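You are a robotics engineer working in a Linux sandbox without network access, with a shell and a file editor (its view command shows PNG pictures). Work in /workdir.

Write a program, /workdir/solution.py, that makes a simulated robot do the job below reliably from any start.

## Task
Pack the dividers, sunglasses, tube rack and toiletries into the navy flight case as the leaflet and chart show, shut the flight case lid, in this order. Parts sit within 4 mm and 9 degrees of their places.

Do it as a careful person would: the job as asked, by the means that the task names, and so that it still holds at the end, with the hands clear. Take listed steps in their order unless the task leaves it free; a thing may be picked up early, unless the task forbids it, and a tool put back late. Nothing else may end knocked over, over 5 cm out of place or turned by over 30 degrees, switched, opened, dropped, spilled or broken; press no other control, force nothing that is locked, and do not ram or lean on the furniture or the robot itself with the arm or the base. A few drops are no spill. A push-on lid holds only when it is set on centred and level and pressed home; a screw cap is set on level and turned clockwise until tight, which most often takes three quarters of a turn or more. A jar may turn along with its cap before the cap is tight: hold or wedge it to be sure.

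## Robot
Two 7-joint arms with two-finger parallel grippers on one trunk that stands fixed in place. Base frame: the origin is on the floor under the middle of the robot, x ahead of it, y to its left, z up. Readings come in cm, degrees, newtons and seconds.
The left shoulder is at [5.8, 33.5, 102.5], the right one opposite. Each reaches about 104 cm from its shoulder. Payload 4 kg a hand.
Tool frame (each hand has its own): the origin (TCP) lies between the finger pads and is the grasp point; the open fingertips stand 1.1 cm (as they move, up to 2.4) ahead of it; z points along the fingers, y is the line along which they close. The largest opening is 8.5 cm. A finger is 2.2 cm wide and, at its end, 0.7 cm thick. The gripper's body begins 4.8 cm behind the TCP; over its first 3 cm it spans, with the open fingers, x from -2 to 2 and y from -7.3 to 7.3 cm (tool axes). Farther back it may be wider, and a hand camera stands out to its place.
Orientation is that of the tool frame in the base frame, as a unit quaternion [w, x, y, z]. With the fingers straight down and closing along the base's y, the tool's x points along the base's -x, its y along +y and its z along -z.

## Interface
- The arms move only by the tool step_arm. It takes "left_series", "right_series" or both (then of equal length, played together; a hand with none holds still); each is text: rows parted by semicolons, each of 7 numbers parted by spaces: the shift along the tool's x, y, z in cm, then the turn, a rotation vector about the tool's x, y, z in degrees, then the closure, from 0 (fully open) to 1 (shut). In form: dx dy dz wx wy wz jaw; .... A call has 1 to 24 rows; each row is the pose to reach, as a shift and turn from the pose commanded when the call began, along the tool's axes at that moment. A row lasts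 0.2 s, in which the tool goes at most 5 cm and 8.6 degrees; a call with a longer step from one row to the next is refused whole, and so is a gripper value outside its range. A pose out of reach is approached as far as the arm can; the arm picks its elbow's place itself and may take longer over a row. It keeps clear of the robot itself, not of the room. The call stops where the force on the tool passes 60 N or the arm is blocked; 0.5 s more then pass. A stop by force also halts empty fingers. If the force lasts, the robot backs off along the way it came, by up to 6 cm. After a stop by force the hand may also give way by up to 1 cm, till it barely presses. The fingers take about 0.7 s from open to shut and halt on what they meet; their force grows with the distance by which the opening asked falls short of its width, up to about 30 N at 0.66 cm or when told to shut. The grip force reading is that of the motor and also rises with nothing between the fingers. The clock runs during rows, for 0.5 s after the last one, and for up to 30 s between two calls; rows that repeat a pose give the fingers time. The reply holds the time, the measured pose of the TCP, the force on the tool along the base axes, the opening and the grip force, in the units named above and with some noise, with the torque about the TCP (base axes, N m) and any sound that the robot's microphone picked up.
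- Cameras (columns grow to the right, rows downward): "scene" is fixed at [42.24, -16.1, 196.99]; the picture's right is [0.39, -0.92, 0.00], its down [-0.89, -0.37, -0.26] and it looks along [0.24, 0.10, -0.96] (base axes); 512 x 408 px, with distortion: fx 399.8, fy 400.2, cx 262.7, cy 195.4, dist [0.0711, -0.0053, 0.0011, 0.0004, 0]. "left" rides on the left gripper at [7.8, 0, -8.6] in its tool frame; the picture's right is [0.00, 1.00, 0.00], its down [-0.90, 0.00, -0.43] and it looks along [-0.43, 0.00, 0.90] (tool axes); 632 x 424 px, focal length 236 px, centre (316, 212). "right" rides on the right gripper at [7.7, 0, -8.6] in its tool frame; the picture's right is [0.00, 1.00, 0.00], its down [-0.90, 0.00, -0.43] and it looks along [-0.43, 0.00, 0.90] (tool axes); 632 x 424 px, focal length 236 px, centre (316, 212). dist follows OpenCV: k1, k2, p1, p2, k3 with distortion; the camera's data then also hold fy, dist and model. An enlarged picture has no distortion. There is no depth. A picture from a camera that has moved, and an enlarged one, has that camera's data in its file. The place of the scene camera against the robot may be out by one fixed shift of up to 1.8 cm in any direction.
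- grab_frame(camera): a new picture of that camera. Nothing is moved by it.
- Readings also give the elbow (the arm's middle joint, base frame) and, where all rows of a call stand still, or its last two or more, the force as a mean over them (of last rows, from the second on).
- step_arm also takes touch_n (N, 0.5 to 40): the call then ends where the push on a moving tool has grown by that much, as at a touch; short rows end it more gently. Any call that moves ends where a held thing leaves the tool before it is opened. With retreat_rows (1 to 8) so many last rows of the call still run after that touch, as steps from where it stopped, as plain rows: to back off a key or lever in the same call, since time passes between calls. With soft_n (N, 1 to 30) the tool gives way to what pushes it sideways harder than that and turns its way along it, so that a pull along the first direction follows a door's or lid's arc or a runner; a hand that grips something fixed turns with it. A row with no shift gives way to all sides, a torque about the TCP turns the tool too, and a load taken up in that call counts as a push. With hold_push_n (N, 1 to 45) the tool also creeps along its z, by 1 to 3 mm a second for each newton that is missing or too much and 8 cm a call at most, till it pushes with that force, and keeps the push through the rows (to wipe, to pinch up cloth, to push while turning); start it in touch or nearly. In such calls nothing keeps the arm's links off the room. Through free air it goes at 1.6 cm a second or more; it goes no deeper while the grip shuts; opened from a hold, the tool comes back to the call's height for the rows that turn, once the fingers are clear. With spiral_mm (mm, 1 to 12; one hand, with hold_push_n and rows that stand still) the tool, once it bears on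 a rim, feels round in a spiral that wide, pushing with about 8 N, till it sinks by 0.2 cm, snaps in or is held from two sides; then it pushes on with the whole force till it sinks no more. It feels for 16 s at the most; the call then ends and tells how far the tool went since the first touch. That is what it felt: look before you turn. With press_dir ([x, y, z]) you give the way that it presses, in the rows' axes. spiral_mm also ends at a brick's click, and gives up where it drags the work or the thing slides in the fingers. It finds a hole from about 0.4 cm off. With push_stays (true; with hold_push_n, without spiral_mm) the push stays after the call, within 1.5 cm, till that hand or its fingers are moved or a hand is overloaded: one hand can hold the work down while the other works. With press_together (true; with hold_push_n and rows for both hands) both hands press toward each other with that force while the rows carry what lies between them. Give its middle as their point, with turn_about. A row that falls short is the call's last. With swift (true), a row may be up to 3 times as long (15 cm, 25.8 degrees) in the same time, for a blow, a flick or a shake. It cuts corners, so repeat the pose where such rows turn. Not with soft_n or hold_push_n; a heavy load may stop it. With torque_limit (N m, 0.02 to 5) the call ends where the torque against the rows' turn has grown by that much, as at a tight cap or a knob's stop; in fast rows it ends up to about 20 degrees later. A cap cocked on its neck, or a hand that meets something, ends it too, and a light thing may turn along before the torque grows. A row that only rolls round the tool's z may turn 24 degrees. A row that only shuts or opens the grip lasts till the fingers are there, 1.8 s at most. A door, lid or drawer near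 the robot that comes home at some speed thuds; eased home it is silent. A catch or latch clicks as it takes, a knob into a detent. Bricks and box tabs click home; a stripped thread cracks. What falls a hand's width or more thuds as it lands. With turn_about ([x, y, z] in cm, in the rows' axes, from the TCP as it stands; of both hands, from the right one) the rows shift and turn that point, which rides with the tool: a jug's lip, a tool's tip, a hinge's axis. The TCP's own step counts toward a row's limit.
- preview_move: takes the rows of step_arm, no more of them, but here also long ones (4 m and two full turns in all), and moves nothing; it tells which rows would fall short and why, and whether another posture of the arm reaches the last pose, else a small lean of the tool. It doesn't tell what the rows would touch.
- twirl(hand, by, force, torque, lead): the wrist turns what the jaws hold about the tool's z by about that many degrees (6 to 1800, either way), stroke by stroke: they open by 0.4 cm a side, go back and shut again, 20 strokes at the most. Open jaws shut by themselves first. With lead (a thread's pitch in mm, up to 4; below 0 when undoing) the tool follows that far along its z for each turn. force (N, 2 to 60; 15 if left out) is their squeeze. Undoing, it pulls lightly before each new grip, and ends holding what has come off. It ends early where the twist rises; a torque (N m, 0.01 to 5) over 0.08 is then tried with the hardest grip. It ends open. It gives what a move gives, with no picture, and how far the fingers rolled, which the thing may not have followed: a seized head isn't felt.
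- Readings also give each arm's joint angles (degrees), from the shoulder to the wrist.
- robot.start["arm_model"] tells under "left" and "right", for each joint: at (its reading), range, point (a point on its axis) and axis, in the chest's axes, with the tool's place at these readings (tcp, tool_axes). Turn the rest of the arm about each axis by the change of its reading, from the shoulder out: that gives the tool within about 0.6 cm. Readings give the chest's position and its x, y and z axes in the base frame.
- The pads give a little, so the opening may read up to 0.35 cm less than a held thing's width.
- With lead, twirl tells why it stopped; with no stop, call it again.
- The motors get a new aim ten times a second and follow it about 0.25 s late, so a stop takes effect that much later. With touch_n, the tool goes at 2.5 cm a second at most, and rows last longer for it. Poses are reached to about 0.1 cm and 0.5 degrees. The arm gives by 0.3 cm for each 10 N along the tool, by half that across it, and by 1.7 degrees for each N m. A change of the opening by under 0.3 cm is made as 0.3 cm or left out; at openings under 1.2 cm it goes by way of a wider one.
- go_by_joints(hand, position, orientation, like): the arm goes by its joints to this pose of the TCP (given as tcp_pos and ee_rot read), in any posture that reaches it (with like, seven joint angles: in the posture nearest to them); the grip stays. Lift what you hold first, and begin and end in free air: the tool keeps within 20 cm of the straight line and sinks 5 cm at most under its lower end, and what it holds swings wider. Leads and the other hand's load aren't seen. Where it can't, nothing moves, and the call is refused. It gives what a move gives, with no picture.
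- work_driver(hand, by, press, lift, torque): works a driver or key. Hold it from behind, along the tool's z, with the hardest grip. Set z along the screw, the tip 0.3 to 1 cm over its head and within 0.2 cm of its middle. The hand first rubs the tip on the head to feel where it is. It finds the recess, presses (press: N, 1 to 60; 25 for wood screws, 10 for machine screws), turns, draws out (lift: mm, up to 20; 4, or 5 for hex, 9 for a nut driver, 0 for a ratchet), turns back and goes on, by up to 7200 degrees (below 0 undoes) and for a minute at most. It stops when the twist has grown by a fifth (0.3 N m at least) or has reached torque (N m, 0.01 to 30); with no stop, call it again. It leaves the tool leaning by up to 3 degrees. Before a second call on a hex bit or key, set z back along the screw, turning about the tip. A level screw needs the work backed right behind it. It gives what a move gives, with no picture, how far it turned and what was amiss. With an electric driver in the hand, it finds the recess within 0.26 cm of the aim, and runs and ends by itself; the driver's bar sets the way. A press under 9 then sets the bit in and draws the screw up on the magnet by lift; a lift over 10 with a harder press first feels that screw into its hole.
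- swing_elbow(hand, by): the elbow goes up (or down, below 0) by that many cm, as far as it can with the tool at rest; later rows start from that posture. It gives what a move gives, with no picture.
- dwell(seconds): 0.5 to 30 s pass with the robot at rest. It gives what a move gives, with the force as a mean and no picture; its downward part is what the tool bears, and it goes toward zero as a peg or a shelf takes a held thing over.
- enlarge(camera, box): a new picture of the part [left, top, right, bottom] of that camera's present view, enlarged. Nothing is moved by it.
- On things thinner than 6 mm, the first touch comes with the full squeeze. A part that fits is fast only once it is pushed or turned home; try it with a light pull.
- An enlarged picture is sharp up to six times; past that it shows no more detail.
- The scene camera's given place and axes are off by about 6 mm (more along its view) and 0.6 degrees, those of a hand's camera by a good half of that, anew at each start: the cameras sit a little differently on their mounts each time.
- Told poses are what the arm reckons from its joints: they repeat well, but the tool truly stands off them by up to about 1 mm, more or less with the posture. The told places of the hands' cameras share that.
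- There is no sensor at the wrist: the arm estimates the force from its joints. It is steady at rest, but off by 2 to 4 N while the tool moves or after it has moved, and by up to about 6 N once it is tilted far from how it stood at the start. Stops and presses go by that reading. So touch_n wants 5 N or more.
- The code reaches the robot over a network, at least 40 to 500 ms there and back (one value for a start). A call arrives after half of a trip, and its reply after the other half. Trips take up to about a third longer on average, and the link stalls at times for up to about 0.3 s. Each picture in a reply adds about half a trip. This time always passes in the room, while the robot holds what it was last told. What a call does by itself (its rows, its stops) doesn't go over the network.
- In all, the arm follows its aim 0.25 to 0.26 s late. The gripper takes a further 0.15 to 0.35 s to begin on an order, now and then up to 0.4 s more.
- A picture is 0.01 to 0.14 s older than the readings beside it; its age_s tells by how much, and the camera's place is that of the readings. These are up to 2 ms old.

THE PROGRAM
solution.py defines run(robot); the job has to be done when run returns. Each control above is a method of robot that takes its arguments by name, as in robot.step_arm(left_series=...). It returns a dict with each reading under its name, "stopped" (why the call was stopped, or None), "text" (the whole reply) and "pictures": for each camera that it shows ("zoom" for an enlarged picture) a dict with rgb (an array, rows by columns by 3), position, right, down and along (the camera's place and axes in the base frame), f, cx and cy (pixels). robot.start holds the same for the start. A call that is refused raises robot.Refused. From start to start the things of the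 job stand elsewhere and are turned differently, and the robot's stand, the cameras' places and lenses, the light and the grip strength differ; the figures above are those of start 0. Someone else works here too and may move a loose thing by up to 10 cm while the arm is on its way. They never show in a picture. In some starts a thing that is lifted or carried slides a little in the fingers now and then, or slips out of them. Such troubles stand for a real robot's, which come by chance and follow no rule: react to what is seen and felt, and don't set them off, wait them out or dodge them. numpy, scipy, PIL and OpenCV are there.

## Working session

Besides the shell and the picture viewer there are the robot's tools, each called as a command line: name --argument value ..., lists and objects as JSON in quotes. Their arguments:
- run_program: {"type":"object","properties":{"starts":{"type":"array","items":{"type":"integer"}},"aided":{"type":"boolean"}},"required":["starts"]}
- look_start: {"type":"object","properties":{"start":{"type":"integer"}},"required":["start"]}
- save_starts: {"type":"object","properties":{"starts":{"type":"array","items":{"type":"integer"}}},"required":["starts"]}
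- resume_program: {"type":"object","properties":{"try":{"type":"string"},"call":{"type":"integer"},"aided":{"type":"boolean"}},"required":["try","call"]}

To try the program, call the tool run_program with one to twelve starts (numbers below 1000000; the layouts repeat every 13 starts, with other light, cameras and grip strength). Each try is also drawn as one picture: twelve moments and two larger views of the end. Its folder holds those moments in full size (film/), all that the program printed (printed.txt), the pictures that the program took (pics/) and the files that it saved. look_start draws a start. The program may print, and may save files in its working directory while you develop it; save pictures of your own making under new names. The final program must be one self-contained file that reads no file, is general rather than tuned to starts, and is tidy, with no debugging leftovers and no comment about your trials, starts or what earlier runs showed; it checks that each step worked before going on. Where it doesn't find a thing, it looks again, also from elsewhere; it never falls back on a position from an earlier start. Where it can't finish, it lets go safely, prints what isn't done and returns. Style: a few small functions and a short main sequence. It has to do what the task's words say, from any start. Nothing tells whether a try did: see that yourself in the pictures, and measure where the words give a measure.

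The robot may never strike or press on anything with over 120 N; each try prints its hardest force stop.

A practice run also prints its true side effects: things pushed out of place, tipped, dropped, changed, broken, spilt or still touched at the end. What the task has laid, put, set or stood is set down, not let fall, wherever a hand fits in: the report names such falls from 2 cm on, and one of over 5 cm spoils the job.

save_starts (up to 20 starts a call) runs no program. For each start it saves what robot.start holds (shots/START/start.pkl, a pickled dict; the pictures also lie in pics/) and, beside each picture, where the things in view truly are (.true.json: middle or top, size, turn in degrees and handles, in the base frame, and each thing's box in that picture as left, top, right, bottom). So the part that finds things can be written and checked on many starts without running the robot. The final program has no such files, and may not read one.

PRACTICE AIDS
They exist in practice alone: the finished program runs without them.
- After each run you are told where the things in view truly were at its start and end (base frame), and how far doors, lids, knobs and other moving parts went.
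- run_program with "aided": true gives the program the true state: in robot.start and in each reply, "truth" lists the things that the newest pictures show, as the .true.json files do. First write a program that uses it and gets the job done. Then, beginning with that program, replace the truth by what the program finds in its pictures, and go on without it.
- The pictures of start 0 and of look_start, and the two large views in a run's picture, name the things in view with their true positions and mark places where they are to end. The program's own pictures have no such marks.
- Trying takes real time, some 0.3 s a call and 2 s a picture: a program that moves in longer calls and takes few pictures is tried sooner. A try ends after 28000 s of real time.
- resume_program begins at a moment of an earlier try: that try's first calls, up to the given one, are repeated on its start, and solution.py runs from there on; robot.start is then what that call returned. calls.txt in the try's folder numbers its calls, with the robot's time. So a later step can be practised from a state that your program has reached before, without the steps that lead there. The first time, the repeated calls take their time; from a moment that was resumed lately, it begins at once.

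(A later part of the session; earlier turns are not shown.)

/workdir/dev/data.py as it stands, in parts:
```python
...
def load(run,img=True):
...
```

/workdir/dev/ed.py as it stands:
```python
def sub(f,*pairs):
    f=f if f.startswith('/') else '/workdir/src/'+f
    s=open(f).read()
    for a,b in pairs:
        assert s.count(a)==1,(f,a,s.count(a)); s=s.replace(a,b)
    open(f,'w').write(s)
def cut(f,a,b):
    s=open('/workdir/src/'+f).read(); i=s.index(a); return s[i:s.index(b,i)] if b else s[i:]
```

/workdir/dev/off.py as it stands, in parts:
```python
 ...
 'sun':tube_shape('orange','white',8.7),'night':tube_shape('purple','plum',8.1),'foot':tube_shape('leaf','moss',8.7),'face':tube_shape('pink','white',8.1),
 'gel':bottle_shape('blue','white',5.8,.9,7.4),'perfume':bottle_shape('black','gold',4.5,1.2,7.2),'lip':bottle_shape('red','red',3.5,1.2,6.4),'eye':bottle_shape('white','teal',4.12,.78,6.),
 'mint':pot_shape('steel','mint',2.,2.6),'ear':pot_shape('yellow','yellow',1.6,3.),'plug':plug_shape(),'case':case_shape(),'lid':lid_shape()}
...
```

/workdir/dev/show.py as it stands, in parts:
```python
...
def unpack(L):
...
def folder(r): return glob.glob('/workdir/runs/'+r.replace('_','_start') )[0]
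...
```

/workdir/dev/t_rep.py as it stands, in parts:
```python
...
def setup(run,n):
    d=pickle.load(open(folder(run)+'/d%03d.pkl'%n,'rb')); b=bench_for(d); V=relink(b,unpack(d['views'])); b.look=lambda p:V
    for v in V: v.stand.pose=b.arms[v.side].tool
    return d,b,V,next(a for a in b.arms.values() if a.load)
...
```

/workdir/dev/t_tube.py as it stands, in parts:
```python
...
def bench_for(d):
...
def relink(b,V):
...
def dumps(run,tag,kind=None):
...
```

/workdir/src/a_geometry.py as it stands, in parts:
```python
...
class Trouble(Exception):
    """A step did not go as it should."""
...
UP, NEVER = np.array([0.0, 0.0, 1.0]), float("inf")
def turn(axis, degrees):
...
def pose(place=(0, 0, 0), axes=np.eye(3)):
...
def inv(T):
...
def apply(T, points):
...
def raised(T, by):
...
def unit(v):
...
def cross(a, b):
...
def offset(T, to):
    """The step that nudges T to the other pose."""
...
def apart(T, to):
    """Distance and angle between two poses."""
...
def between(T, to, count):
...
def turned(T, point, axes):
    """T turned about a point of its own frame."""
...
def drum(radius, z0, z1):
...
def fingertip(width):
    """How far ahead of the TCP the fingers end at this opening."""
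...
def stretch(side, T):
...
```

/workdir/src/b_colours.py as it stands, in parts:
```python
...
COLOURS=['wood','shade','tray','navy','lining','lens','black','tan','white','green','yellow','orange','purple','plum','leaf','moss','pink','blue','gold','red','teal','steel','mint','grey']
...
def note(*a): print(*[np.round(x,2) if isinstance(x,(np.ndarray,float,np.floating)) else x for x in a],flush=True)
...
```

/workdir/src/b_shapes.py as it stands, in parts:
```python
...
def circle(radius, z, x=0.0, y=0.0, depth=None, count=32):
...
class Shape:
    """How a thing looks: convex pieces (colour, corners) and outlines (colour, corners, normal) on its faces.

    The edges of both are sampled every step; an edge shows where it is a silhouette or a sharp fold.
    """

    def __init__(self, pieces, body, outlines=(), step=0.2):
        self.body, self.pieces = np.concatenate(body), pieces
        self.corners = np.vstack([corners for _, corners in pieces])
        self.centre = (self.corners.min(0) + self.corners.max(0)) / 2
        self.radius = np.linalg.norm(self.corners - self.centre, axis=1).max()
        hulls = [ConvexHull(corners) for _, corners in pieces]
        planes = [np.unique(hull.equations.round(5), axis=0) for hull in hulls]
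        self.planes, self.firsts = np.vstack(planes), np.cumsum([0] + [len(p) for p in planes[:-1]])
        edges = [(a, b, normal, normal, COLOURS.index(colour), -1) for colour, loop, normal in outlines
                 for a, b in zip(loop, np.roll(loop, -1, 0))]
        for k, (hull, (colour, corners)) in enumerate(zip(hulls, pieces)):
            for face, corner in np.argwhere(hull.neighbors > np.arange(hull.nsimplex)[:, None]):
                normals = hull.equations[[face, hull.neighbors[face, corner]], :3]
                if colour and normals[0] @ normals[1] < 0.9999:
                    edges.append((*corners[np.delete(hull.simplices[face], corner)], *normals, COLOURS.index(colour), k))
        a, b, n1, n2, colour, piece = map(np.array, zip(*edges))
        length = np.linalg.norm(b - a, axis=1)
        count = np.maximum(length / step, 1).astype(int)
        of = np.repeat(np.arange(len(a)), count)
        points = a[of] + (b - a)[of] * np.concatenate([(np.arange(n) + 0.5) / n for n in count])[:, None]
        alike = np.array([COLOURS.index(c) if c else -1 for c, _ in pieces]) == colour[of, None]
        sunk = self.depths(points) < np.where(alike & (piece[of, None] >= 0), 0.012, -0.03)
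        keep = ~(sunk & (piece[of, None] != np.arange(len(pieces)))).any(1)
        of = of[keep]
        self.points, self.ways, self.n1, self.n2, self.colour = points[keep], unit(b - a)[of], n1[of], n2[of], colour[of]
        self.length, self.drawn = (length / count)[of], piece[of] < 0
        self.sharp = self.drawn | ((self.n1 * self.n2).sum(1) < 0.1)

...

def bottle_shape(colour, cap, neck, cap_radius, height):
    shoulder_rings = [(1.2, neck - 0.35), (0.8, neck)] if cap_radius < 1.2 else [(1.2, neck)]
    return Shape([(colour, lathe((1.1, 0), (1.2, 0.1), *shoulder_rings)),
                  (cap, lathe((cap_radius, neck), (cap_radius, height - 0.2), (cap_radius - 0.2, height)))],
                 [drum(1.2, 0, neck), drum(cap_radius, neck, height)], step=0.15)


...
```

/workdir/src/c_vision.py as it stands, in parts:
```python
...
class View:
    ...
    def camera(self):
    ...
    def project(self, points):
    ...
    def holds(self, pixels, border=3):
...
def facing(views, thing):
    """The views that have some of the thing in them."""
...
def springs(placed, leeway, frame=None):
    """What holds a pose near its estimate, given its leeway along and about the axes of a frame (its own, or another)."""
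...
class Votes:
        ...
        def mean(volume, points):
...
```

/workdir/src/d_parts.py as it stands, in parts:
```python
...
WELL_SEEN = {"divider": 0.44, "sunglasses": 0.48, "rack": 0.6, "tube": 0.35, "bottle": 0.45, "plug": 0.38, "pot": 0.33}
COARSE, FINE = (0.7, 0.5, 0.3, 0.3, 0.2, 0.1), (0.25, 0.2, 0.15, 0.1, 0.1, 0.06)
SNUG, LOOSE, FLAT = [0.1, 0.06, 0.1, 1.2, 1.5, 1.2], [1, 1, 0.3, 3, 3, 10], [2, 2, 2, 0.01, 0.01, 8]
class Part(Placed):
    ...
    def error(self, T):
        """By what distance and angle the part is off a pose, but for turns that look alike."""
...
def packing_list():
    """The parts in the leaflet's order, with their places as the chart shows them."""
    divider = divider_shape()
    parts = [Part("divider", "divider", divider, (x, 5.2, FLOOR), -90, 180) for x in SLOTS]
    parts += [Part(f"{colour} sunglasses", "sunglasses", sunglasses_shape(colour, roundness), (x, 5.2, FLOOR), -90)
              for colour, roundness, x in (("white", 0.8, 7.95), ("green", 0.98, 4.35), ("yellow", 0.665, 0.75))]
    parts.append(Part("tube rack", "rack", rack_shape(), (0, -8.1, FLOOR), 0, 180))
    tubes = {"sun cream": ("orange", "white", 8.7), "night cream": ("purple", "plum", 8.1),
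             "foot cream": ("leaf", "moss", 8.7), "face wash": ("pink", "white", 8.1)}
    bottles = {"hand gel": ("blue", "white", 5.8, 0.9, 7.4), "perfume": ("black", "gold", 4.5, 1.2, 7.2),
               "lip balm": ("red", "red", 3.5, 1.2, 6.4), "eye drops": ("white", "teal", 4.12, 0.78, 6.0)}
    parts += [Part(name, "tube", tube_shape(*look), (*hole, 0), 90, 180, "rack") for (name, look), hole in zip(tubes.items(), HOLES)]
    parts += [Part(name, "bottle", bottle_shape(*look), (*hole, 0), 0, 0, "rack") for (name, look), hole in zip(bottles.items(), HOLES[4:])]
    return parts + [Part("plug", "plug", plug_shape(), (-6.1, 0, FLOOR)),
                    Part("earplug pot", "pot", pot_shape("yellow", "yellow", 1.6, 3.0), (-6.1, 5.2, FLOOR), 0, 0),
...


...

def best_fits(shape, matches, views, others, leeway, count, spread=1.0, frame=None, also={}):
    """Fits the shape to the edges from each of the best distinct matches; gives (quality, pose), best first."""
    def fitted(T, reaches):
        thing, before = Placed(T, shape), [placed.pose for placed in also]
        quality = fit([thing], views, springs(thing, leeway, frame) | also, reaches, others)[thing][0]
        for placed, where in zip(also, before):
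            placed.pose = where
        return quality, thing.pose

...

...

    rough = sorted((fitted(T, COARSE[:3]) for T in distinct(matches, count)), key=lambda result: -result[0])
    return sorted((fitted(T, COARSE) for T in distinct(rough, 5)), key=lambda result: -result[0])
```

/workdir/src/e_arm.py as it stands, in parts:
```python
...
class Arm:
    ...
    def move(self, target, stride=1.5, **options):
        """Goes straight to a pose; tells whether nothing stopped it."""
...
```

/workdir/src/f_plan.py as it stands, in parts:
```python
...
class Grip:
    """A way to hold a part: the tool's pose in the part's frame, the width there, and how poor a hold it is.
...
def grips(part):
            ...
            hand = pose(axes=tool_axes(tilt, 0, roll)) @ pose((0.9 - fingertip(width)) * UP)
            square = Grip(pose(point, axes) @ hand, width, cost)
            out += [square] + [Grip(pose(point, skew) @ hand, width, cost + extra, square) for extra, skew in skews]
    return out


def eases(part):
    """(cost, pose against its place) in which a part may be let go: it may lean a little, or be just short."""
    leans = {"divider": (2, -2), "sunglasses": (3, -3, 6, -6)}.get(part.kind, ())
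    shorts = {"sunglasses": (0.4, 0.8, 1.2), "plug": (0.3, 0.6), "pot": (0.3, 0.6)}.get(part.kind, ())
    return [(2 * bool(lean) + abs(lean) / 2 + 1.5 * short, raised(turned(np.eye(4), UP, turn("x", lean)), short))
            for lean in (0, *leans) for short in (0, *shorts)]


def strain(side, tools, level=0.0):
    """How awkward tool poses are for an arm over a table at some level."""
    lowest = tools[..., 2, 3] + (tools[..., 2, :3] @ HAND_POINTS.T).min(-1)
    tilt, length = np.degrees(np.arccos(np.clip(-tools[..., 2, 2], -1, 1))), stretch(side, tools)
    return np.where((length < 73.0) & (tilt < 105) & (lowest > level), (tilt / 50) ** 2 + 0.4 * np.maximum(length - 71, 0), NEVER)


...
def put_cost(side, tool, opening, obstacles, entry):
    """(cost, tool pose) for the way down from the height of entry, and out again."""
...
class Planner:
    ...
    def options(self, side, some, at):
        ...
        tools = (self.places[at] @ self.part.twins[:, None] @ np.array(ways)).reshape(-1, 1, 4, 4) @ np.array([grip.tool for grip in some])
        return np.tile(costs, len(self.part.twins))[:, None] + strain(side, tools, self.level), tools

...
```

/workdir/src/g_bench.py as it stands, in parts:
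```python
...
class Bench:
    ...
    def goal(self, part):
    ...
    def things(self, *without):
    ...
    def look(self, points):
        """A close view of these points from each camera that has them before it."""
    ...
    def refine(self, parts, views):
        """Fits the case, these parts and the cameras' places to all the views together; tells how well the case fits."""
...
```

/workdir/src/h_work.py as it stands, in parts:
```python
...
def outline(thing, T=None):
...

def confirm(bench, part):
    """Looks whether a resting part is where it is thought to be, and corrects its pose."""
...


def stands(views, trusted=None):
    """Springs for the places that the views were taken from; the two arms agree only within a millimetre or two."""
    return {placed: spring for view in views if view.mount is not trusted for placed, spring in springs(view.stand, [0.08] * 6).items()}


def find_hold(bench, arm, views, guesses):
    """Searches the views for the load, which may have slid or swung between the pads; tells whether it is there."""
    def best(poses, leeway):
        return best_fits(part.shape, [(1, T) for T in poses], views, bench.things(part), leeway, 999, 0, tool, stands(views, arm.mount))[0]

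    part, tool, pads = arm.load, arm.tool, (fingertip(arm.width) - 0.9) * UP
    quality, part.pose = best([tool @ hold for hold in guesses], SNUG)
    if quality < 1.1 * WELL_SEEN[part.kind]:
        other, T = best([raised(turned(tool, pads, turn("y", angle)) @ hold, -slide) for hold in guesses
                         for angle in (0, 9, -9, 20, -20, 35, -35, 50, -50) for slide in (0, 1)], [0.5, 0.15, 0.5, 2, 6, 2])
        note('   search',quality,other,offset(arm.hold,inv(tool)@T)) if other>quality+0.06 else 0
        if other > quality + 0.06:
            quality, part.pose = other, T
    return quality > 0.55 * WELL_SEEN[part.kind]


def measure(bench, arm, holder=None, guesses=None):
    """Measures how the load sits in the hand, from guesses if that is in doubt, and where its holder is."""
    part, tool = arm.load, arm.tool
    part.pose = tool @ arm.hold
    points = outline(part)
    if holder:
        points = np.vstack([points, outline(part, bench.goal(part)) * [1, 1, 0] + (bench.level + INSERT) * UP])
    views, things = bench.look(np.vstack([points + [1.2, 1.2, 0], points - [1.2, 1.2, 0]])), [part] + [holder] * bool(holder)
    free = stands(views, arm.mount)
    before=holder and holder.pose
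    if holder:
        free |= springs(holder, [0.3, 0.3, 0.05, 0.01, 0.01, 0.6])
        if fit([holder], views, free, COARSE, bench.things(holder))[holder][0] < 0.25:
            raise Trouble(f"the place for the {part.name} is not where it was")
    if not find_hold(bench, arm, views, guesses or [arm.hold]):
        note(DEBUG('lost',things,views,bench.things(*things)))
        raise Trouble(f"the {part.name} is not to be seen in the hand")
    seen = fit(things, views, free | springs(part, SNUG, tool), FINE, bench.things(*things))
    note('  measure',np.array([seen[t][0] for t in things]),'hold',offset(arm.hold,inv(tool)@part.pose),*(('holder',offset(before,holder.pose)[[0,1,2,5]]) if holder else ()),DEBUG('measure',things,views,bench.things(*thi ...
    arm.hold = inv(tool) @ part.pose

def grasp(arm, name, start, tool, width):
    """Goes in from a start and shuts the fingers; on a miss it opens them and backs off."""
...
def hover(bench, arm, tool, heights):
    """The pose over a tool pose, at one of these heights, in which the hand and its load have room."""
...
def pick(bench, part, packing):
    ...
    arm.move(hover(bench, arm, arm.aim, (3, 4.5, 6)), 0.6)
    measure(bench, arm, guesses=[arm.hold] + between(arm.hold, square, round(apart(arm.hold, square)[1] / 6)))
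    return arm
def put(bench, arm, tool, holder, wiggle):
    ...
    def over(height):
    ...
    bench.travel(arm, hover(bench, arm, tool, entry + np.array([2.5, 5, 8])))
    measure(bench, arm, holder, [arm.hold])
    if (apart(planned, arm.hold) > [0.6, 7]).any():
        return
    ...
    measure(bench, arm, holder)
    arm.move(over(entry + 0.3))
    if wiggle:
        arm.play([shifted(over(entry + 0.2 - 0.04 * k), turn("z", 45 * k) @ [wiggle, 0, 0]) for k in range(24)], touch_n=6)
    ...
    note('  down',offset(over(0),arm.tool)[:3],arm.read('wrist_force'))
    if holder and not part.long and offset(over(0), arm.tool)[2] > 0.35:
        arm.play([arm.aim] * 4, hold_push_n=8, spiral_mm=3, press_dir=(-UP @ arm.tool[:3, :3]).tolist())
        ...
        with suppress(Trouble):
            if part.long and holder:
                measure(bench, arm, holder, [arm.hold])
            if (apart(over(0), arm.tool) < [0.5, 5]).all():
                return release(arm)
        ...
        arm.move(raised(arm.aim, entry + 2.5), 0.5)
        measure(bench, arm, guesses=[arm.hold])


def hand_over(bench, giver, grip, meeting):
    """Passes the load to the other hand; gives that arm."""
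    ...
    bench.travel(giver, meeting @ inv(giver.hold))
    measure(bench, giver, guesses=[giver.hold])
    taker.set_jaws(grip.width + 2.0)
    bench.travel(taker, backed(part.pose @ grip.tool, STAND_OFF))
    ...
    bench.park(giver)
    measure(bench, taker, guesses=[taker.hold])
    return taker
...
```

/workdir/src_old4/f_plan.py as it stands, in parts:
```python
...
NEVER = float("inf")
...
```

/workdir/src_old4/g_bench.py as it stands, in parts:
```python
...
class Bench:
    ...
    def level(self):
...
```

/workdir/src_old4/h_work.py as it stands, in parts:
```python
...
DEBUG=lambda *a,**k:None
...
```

View /workdir/v/a.png

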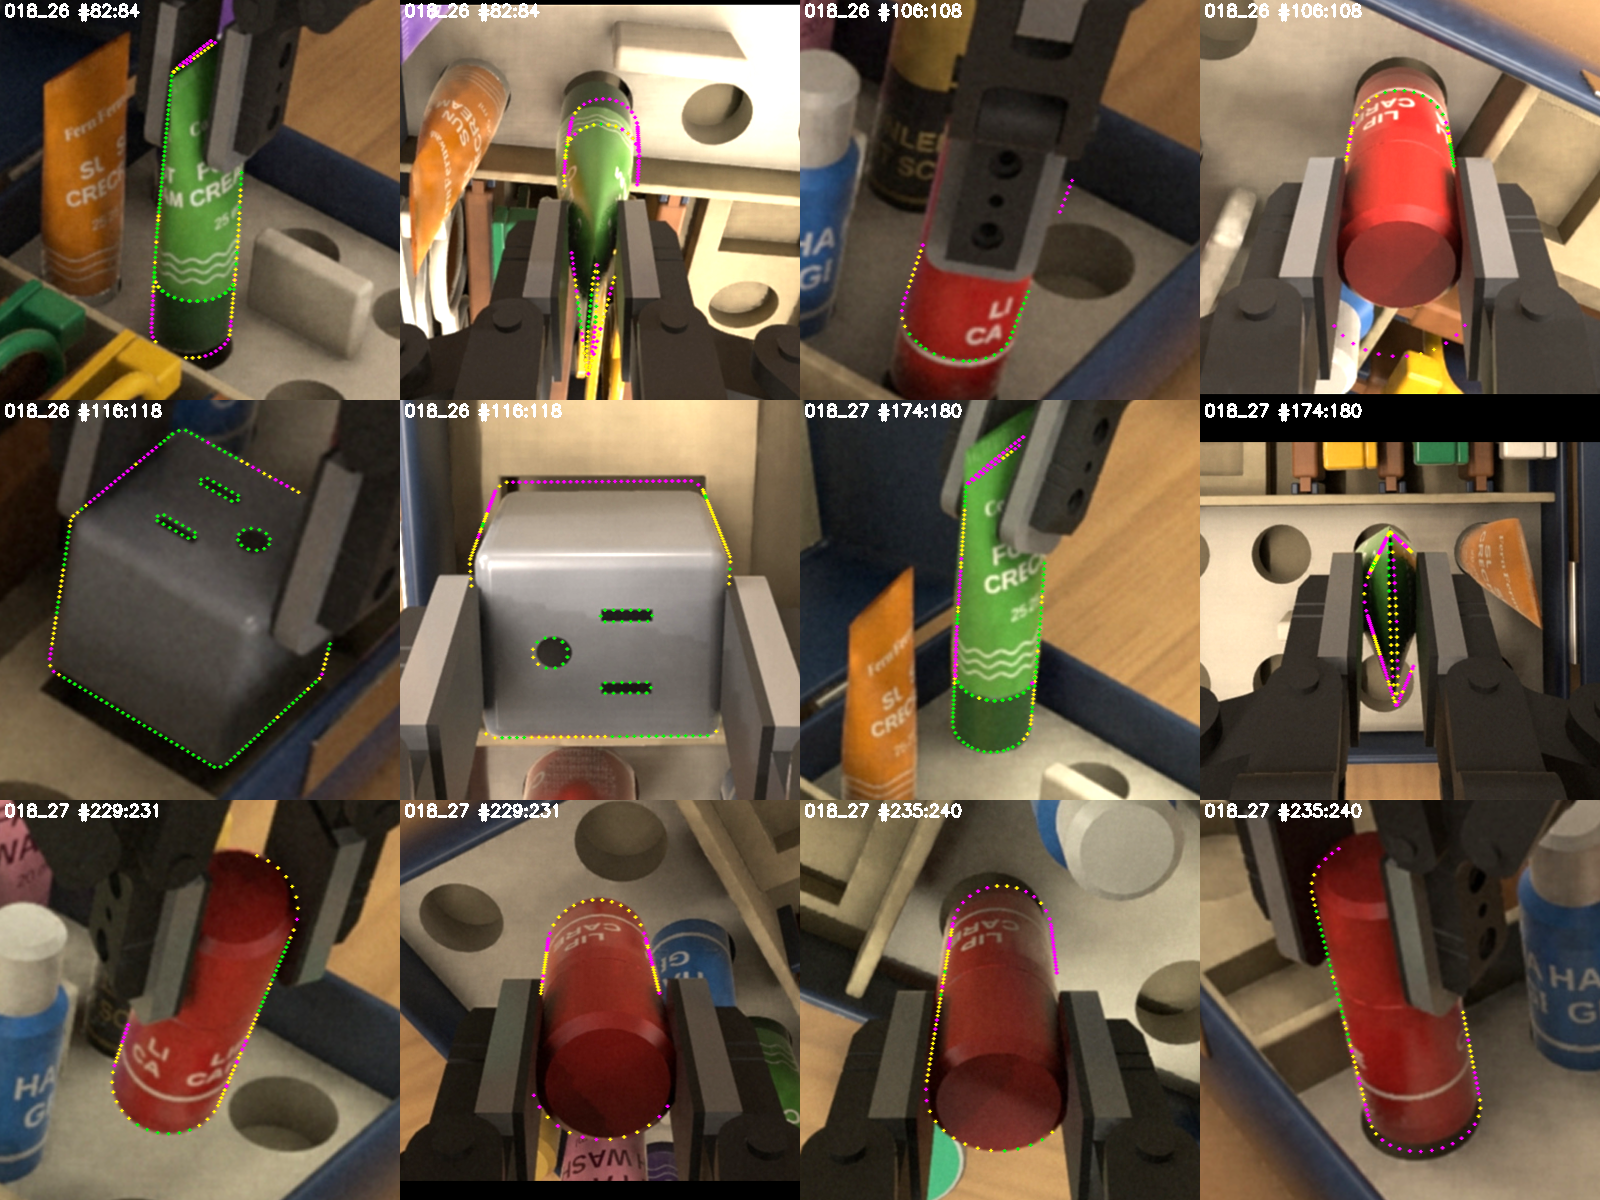

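```bash
cd /workdir/dev; export OMP_NUM_THREADS=1 OPENBLAS_NUM_THREADS=1; cat > t_ring.py <<'EOF'
from t_tube import *
import h_work; h_work.note=lambda*a:0
strips={}
for run in ('018_26','018_27'):
    n,d=next(dumps(run,'survey')); b=bench_for(pickle.load(open(folder(run)+'/d%03d.pkl'%(n+2),'rb'))); V=relink(b,unpack(d['views'])); b.refine([p for p in b.parts if p.pose is not None],V)
    for p in b.parts:
        if p.kind not in('bottle','tube'): continue
        vs=sorted((v for v in facing(V,p) if v.holds(v.project(apply(p.pose,p.shape.corners))[0]).all()),key=lambda v:(lambda w:np.linalg.norm(w)**2/np.hypot(*w[:2])/v.f)(v.camera[:3,3]-p.pose[:3,3]))[:2]
        for v in vs:
            w=unit((v.camera[:3,3]-p.pose[:3,3])*[1,1,0]); z,a=np.meshgrid(np.arange(7.5,-.2,-.0125),np.linspace(-50,50,50),indexing='ij')
            P=p.pose[:3,3]+z[...,None]*UP+1.19*(np.cos(np.radians(a))[...,None]*w+np.sin(np.radians(a))[...,None]*np.cross(UP,w))
            strips.setdefault(p.name,[]).append(cv2.remap(v.rgb[...,::-1].copy(),(v.project(P)[0]-.5).astype(np.float32),None,cv2.INTER_LINEAR))
im=np.hstack([np.zeros((616,40,3),np.uint8)]+[s for L in strips.values() for s in L]); im=np.clip(im*1.3,0,255).astype(np.uint8)
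for z in np.arange(0,7.5,.5): y=int((7.5-z)*80); cv2.putText(im,'%.1f'%z,(0,y+4),0,.4,(255,255,255)); im[y,28::12]=(0,255,255)
cv2.imwrite('/workdir/v/a.png',im)
for k,L in strips.items():
    g=np.mean([s.mean((1,2)) for s in L],0); h=g-cv2.medianBlur(g.astype(np.uint8)[:,None],41)[:,0]; i=np.flatnonzero((abs(h)>8)&(abs(h)==cv2.dilate(abs(h)[:,None],np.ones((15,1)))[:,0])); print(k,[(round(7.5-j*.0125,2),int(h[j])) for j in i if j>250])
EOF
python t_ring.py | grep -v refine
```

```text
sun cream []
night cream []
foot cream []
face wash []
hand gel [(np.float64(2.14), 15)]
perfume [(np.float64(1.61), 9)]
lip balm [(np.float64(1.44), 11)]
eye drops [(np.float64(1.5), -19)]
```

View /workdir/v/a.png

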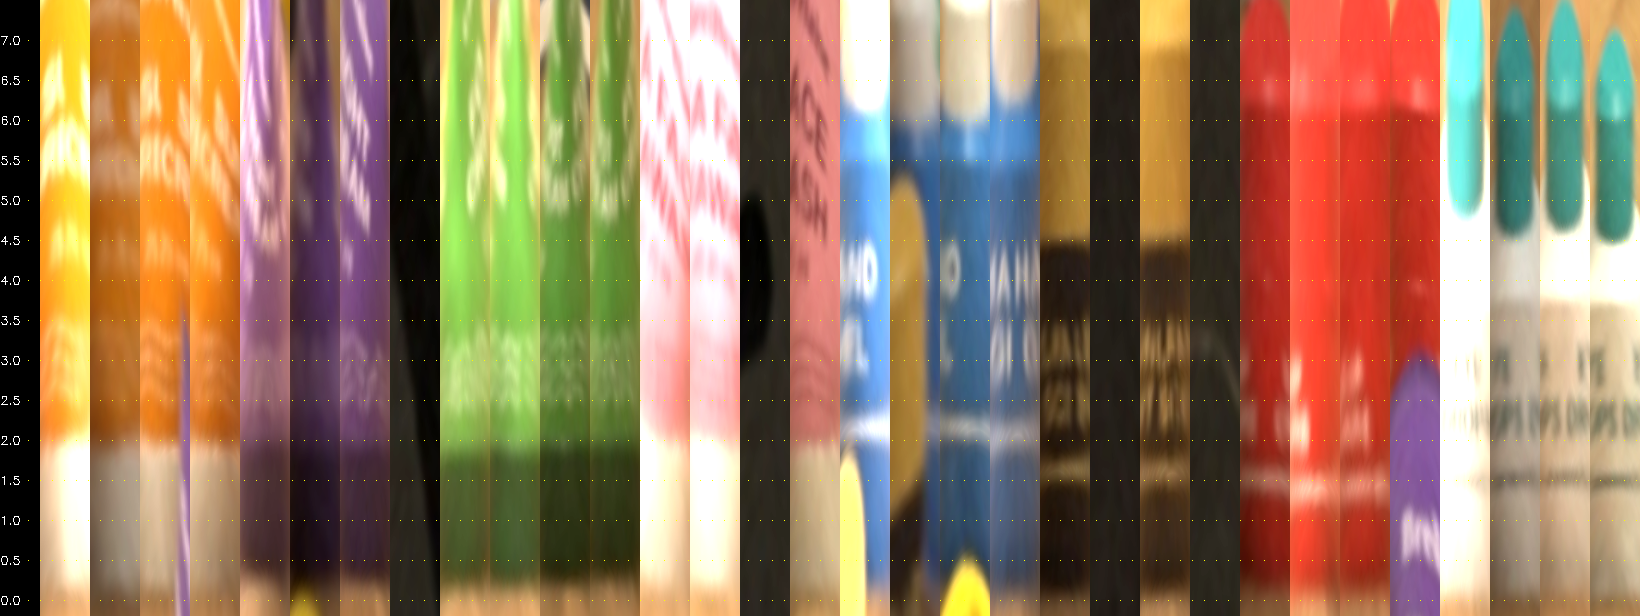

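```bash
cd /workdir/dev; export OMP_NUM_THREADS=1 OPENBLAS_NUM_THREADS=1; python - <<'EOF'
from ed import *
sub('b_shapes.py',
("""        edges = [(a, b, normal, normal, COLOURS.index(colour), -1) for colour, loop, normal in outlines
                 for a, b in zip(loop, np.roll(loop, -1, 0))]""","""        edges = [(a, b, normal, normal, COLOURS.index(colour), -1) for colour, loop, normals in outlines
                 for a, b, normal in zip(loop, np.roll(loop, -1, 0), np.broadcast_to(normals, loop.shape))]"""),
("outlines (colour, corners, normal)","outlines (colour, corners, normals)"),
("def bottle_shape(colour, cap, neck, cap_radius, height):","def bottle_shape(colour, cap, stripe, neck, cap_radius, height):"),
("""if cap_radius < 1.2 else [(1.2, neck)]
""","""if cap_radius < 1.2 else [(1.2, neck)]
    outlines = [(colour, circle(1.23, stripe + s * 0.07), circle(1, 0)) for s in (1, -1)] + [(cap, circle(cap_radius - 0.2, height), UP)]
"""),
("drum(cap_radius, neck, height)], step=0.15)","drum(cap_radius, neck, height)], outlines, 0.15)"))
sub('d_parts.py',('''{"hand gel": ("blue", "white", 5.8, 0.9, 7.4), "perfume": ("black", "gold", 4.5, 1.2, 7.2),
               "lip balm": ("red", "red", 3.5, 1.2, 6.4), "eye drops": ("white", "teal", 4.12, 0.78, 6.0)}''',
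'''{"hand gel": ("blue", "white", 2.14, 5.8, 0.9, 7.4), "perfume": ("black", "gold", 1.61, 4.5, 1.2, 7.2),
               "lip balm": ("red", "red", 1.44, 3.5, 1.2, 6.4), "eye drops": ("white", "teal", 1.5, 4.12, 0.78, 6.0)}'''))
sub('/workdir/dev/off.py',("'white',5.8","'white',2.14,5.8"),("'gold',4.5","'gold',1.61,4.5"),("'red',3.5","'red',1.44,3.5"),("'teal',4.12","'teal',1.5,4.12"))
sub('d_parts.py',("frame=None, also={}):","frame=None, also={}, reaches=COARSE):"),
("fitted(T, COARSE[:3])","fitted(T, reaches[:3])"),("(fitted(T, COARSE) for","(fitted(T, reaches) for"),("    def fitted(T, reaches):","    def fitted(T, rounds):"),("| also, reaches, others)","| also, rounds, others)"))
sub('h_work.py',
(cut('h_work.py','    def best(poses, leeway):','def measure'),'''    def best(poses, leeway, reaches):
        return best_fits(part.shape, [(1, T) for T in poses], views, bench.things(part), leeway, 999, 0, tool, stands(views, arm.mount), reaches)[0]

    part, tool, pads, wanted = arm.load, arm.tool, (fingertip(arm.width) - 0.9) * UP, WELL_SEEN[arm.load.kind]
    quality, part.pose = best([tool @ hold for hold in guesses], SNUG, COARSE if part.long else FINE)
    if quality < wanted:
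        swings = [raised(turned(tool, pads, turn("y", angle)) @ hold, -slide)
                  for hold in guesses for angle in (0, 7, -7, 15, -15, 25, -25, 38, -38, 50, -50) for slide in (0, 0.8, 1.6)]
        other, T = best(swings, [0.4, 0.15, 0.4, 2, 5, 2], COARSE[1:])
        note('   search',quality,other,offset(arm.hold,inv(tool)@T)) if other>quality+0.06 else 0
        if other > max(quality + 0.08, 0.8 * wanted):
            quality, part.pose = other, T
    return quality > 0.4 * wanted


'''))
EOF
python t_seq.py 018_26 > /tmp/a.txt & python t_seq.py 018_27 > /tmp/b.txt; wait; cat /tmp/a.txt /tmp/b.txt;  python t_rep.py 018_26 82:84 106:108 116:118 018_27 174:180 229:231 235:240 | cut -c1-130
```

```text
divider 3 mean [0.08 0.73 0.14] max [0.12 1.46 0.17]
sunglasses 3 mean [0.07 0.79 0.17] max [0.09 1.   0.35]
rack 1 mean [0.02 0.21 0.12] max [0.02 0.21 0.12]
tube 7 mean [0.11 1.51 0.2 ] max [0.19 2.49 0.43]
bottle 4 mean [0.05 0.67 0.11] max [0.07 0.93 0.2 ]
plug 1 mean [0.03 0.6  0.13] max [0.03 0.6  0.13]
pot 2 mean [0.05 0.78 0.13] max [0.07 1.17 0.14]
018_27 [68, 69, 70] sun cream 0.76 4.3
018_27 [174, 175, 176, 177, 178, 179, 180] foot cream 0.29 3.5
divider 3 mean [0.12 0.94 0.1 ] max [0.16 1.34 0.14]
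sunglasses 4 mean [0.12 1.77 0.24] max [0.19 2.79 0.3 ]
rack 1 mean [0.01 0.14 0.03] max [0.01 0.14 0.03]
tube 25 mean [0.15 1.29 0.22] max [0.76 4.34 0.7 ]
bottle 5 mean [0.12 0.79 0.17] max [0.23 1.6  0.33]
plug 1 mean [0.08 1.01 0.08] max [0.08 1.01 0.08]
pot 2 mean [0.05 2.   0.08] max [0.06 2.42 0.1 ]
  measure [0.57] hold [-0.13  0.1   0.06 -0.83 -0.75  2.47] 
  measure [0.39 0.8 ] hold [ 0.01  0.03 -0.03 -0.04 -0.06  0.74] holder [-0.   -0.   -0.   -0.03] 
  measure [0.59] hold [-0.13 -0.03 -0.01  0.28 -0.9  -0.06] 
  measure [0.34 0.78] hold [-0.05 -0.05  0.01  0.41 -0.33  0.01] holder [ 0.    0.   -0.01  0.02] 
  measure [0.71] hold [-0.15 -0.01  0.    0.27 -1.76 -0.07] 
  measure [0.62 0.61] hold [ 0.02  0.02 -0.01 -0.26  0.41 -0.22] holder [-0.    0.   -0.    0.02] 
  measure [0.19] hold [-0.1   0.02 -0.04  0.18 -0.62  0.22] 
  measure [0.41 0.79] hold [ 0.21 -0.09 -0.04  1.    0.32 -0.32] holder [-0.   -0.   -0.01 -0.02] 
  measure [0.58] hold [-0.02 -0.03  0.01  0.89 -0.27  0.4 ] 
  measure [0.3  0.83] hold [-0.03  0.01 -0.01  0.07 -0.31  0.08] holder [ 0.14  0.1  -0.03  0.08] 
  measure [0.61] hold [ 0.03  0.09  0.09 -0.04  0.82 -0.03] 
  measure [0.19 0.75] hold [-0.06  0.27 -0.01 -1.82 -0.47 -0.03] holder [-0.    0.    0.   -0.01] 
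```

View /workdir/v/a.png

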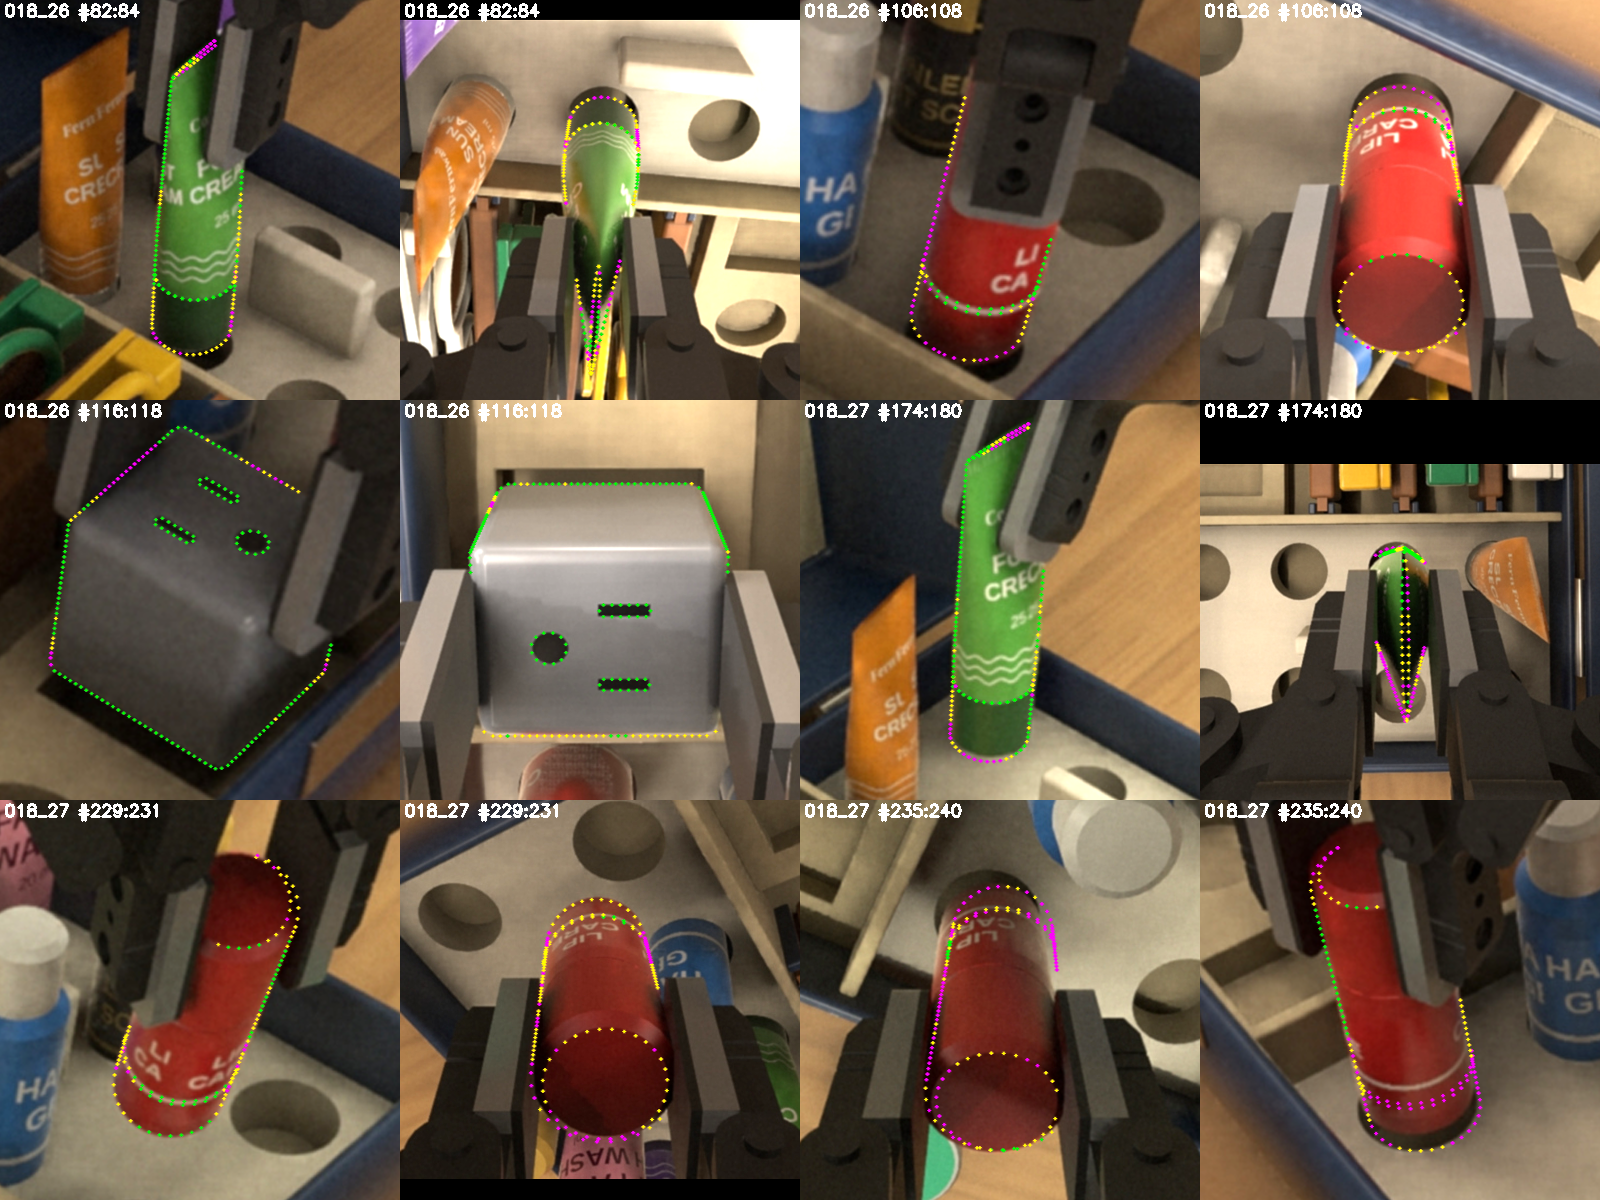

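```bash
cd /workdir/dev; export OMP_NUM_THREADS=1 OPENBLAS_NUM_THREADS=1; python - <<'EOF'
from ed import *
sub('h_work.py',
(cut('h_work.py','def confirm','def find_hold'),'''def stands(views, trusted=None):
    """Springs for the places that the views were taken from; the two arms agree only within a millimetre or two."""
    return {placed: spring for view in views if view.mount is not trusted for placed, spring in springs(view.stand, [0.08] * 6).items()}


def inspect(bench, part, holder, trusted=None):
    """Views of a part, and the springs for a fit to them; with a holder, they also show its place there and correct the holder's pose."""
    points = outline(part)
    if holder:
        points = np.vstack([points, outline(part, bench.goal(part)) * [1, 1, 0] + (bench.level + INSERT) * UP])
    views = bench.look(np.vstack([points + [1.2, 1.2, 0], points - [1.2, 1.2, 0]]))
    free = stands(views, trusted)
    if holder:
        free |= springs(holder, [0.3, 0.3, 0.03, 0.01, 0.01, 0.6])
        before=holder.pose
        quality, length = fit([holder], views, free, COARSE, bench.things(holder))[holder]
        note('   holder',quality,length,offset(before,holder.pose)[[0,1,2,5]],DEBUG('holder',[holder],views,bench.things(holder)) if quality<.25 else '') if quality<.4 or apart(before,holder.pose)[0]>.2 else 0
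        if quality < 0.2:
            raise Trouble(f"the place for the {part.name} is not where it was")
    return views, free


def confirm(bench, part):
    """Looks whether a resting part is where it is thought to be, or has sunk into its place from there, and corrects its pose."""
    holder, guesses, leeway, reaches = bench.holder(part), [part.pose], [0.4, 0.4, 0.15, 1.5, 1.5, 5], COARSE[1:]
    inside = holder.pose is not None and part.error(bench.goal(part))[0] < 1.5
    before=part.pose
    views, free = inspect(bench, part, holder if inside else None)
    if inside:
        seat = min(bench.goal(part) @ part.twins, key=lambda T: apart(T, part.pose)[1])
        guesses = [part.pose, seat] if part.long else [pose(seat[:3, 3], part.pose[:3, :3])]
        leeway, reaches = (leeway, reaches) if part.long else ([0.06, 0.06, 0.1, 1.5, 1.5, 3], FINE)
    elif part.pose[2, 2] < 0.9:
        leeway = [0.3] * 3 + [3] * 3
    quality, part.pose = best_fits(part.shape, [(1, T) for T in guesses], views, bench.things(part), leeway, 9, 0, None, {} if inside else free, reaches)[0]
    note('  confirm',quality,part.error(before),DEBUG('confirm',[part],views,bench.things(part)))
    if quality < WELL_SEEN[part.kind] * (0.5 if inside else 0.75):
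        part.pose = None
        raise Trouble(f"the {part.name} is not where it was")


'''),
(cut('h_work.py','def measure','def grasp'),'''def measure(bench, arm, holder=None, guesses=()):
    """Measures how the load sits in the hand, with further guesses if that is in doubt, and where its holder is."""
    part, tool, things = arm.load, arm.tool, [arm.load] + [holder] * bool(holder)
    part.pose = tool @ arm.hold
    views, free = inspect(bench, part, holder, arm.mount)
    if not find_hold(bench, arm, views, [arm.hold, *guesses]):
        note(DEBUG('lost',things,views,bench.things(*things)))
        raise Trouble(f"the {part.name} is not to be seen in the hand")
    seen = fit(things, views, free | springs(part, SNUG, tool), FINE, bench.things(*things))
    note('  measure',np.array([seen[t][0] for t in things]),'hold',offset(arm.hold,inv(tool)@part.pose),DEBUG('measure',things,views,bench.things(*things)))
    arm.hold = inv(tool) @ part.pose


'''),
("guesses=[arm.hold] + between(arm.hold, square, round(apart(arm.hold, square)[1] / 6)))","guesses=between(arm.hold, square, round(apart(arm.hold, square)[1] / 4)))"),
(cut('h_work.py','    measure(bench, arm, holder, [arm.hold])\n    if (apart','    arm.move(over(entry + 0.3))'),'''    for height, stride in ((0.4, 1.0), (0.3, 0.2)):
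        measure(bench, arm, holder)
        if (part.error(arm.tool @ planned) > [0.6, 6]).any() or put_cost(arm.side, over(0), arm.width, bench.walls, entry)[0] == NEVER:
            return arm.move(hover(bench, arm, arm.aim, (2.5,)), 0.5) if stride < 1 else None
        arm.move(over(entry + height), stride)
'''),
("    arm.move(over(entry + 0.3))\n",""),
("if holder and not part.long and offset","if holder and not part.long and part.kind != \"tube\" and offset"),
("""            if part.long and holder:
                measure(bench, arm, holder, [arm.hold])
""","""            if holder:
                measure(bench, arm, holder)
"""),
("        measure(bench, arm, guesses=[arm.hold])\n\n\ndef hand_over","        measure(bench, arm)\n\n\ndef hand_over"),
("""    measure(bench, giver, guesses=[giver.hold])
    taker.set""","""    measure(bench, giver)
    taker.set"""),
("""    measure(bench, giver, guesses=[giver.hold])
    grasp""","""    measure(bench, giver)
    grasp"""),
("measure(bench, taker, guesses=[taker.hold])","measure(bench, taker)"))
sub('f_plan.py',
("""            square = Grip(pose(point, axes) @ hand, width, cost)
            out += [square] + [Grip(pose(point, skew) @ hand, width, cost + extra, square) for extra, skew in skews]""",
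"""            blind = not part.long and np.hypot(*(pose(point, axes) @ hand @ CAMERA)[:2, 3]) < 4
            square = Grip(pose(point, axes) @ hand, width, cost + 0.8 * blind)
            out += [square] + [Grip(pose(point, skew) @ hand, width, square.cost + extra, square) for extra, skew in skews]"""),
(cut('f_plan.py','def eases','def strain'),'''def eases(part):
    """(cost, pose against its place) in which a part may be let go: it may lean or be turned a little, or be just short."""
    turns = {"divider": ("x", 2, -2), "sunglasses": ("x", 3, -3, 6, -6), "tube": ("z", 3, -3)}.get(part.kind, "x")
    shorts = {"sunglasses": (0.4, 0.8, 1.2), "plug": (0.3, 0.6), "pot": (0.3, 0.6)}.get(part.kind, ())
    return [(2 * bool(angle) + abs(angle) / 2 + 1.5 * short, raised(turned(np.eye(4), UP, turn(turns[0], angle)), short))
            for angle in (0, *turns[1:]) for short in (0, *shorts)]


'''),
("def strain(side, tools, level=0.0):\n    \"\"\"How awkward tool poses are for an arm over a table at some level.\"\"\"","def strain(side, tools, level=0.0, spare=0.0):\n    \"\"\"How awkward tool poses are for an arm over a table at some level, if it is to have some reach to spare.\"\"\""),
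("stretch(side, tools)\n    return np.where((length < 73.0) & (tilt < 105) & (lowest > level), (tilt / 50) ** 2 + 0.4 * np.maximum(length - 71, 0), NEVER)",
 "stretch(side, tools) + spare\n    return np.where((length < 73.0) & (tilt < 105) & (lowest > level), (tilt / 50) ** 2 + (0.4 + 2 * spare) * np.maximum(length - 71, 0), NEVER)"),
("strain(side, tools, self.level), tools","strain(side, tools, self.level, 0.4 * (at == \"goal\")), tools"))
EOF
sed -n '/^def put/,/^def hand_over/p' ../src/h_work.py; cat t_plan.py; cat t_sv.py
```

```text
def put(bench, arm, tool, holder, wiggle):
    """Sets the load on the table or into its holder, and lets it go there; if it does not go home, lifts it again."""
    part, planned, base = arm.load, arm.hold, holder or Placed(np.eye(4))
    place, entry = inv(base.pose) @ tool @ planned, ENTRY[part.kind] if holder else 0.5

    def over(height):
        return raised(base.pose @ place, height) @ inv(arm.hold)

    note('  put',ang(tool),*(('ease',offset(part.place,place)[2]) if holder else ('stage',tool[:3,3])),'gap',clearance(arm.side,tool,arm.width+.5,bench.obstacles(arm)))
    bench.travel(arm, hover(bench, arm, tool, entry + np.array([2.5, 5, 8])))
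    for height, stride in ((0.4, 1.0), (0.3, 0.2)):
        measure(bench, arm, holder)
        if (part.error(arm.tool @ planned) > [0.6, 6]).any() or put_cost(arm.side, over(0), arm.width, bench.walls, entry)[0] == NEVER:
            return arm.move(hover(bench, arm, arm.aim, (2.5,)), 0.5) if stride < 1 else None
        arm.move(over(entry + height), stride)
    if wiggle:
        arm.play([shifted(over(entry + 0.2 - 0.04 * k), turn("z", 45 * k) @ [wiggle, 0, 0]) for k in range(24)], touch_n=6)
    beyond = -0.2 if (base.pose @ place)[2, 3] < (bench.goal(part)[2, 3] if holder else bench.level) + 0.15 else 0.0
    arm.feel(over(beyond), 0.16)
    note('  down',offset(over(0),arm.tool)[:3],arm.read('wrist_force'))
    if holder and not part.long and part.kind != "tube" and offset(over(0), arm.tool)[2] > 0.35:
        arm.play([arm.aim] * 4, hold_push_n=8, spiral_mm=3, press_dir=(-UP @ arm.tool[:3, :3]).tolist())
        note('  spiral',offset(over(0),arm.tool)[:3])
    if offset(over(0), arm.tool)[2] < 0.35:
        with suppress(Trouble):
            if holder:
                measure(bench, arm, holder)
            if (apart(over(0), arm.tool) < [0.5, 5]).all():
                return release(arm)
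    note('  CAUGHT',offset(over(0),arm.tool))
    if arm.load:
        arm.move(raised(arm.aim, entry + 2.5), 0.5)
        measure(bench, arm)


def hand_over(bench, giver, grip, meeting):
from rt import *
class R:
    start={**{s+'_tcp_pos':[46,32*v,102] for s,v in SIDES.items()},**{s+'_ee_rot':[0,0,1,0] for s in SIDES},'time':0}
def plan(b,p,packing=True):
    t0=time.process_time(); P=b.planner(p,packing); h=P.first_hold()
    if h is None: return 'NONE %.1fs'%(time.process_time()-t0),99
    s,g=h; c,(S,T,o)=P.take(s,g,'here'); held=g if p.kind=='sunglasses' else g.square; c2,w=P.deliver(s,held); out='%s %s w%.1f g%.1f take %.1f %s o%.1f'%(s,g.tool[:3,3].round(1),g.width,g.cost,c,ang(T),o)
    if c2>PASSING+2:
        c3,r=P.pass_on(s,g.square); out+=' PASS %.1f'%c3+(' %s %s %s'%(r[0].tool[:3,3].round(1),ang(r[1]@g.tool),ang(r[1]@r[0].tool)) if r else '')
    else: out+=' -> %s %.1f %s'%(w,c2,ang(P.put(s,held,w)[1]))
    return out+' %.1fs'%(time.process_time()-t0),c+c2+g.cost
if __name__=='__main__':
  for k in map(int,sys.argv[2:]):
    b=Bench(R); preload(b,k); t0=time.process_time()
    for p in b.parts:
        out,c=plan(b,p)
        if c>float(sys.argv[1]): print(k,p.name,out,flush=True)
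        if c==99: b.lid_angle=LID_AJAR; b.settle(); print('   ajar',plan(b,p,False)[0]); b.lid_angle=100
        b.packed.append(p); b.settle()
    print(k,'total %.0fs'%(time.process_time()-t0))
from sv import *
g_bench.note=lambda *a:None
NAME={'sun cream':'sun','night cream':'night','foot cream':'foot','face wash':'face','hand gel':'gel','lip balm':'lip','eye drops':'eye','earplug pot':'ear','mint tin':'mint','tube rack':'rack'}
for k in map(int,sys.argv[1:]):
    t0=time.process_time(); b,V=surveyed(k); b.boards=find_boards(b.floor_votes(V)); b.find_parts(V,False); P=[p for p in b.parts if p.pose is not None]; seen=b.refine(P,V); b.map_table(V); out=[]
    for p in b.parts:
        n=NAME.get(p.name,p.name.split()[0])
        if p.pose is None: out.append(n.upper()+'-MISSING'); continue
        c=apply(p.pose,p.shape.centre); d=min([np.linalg.norm(c-t['centre']) for t in truth(k) if t['short']==n],default=-1); d=9 if n=="plug" and c[0]>92 else d
        out.append('%s %d%s'%(n[:3],seen[p][0]*100,'' if d<.3 else ' OFF%.1f'%d))
    print(k,np.round(b.case.pose[:3,3],2),'%ds'%(time.process_time()-t0),*out,flush=True)
    pickle.dump((b.case.pose,{s:a.mount.pose for s,a in b.arms.items()},[v.stand.pose for v in V],[p.pose for p in b.parts],b.boards,b.walls,b.bare),open('cache/all%d.pkl'%k,'wb'))
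```

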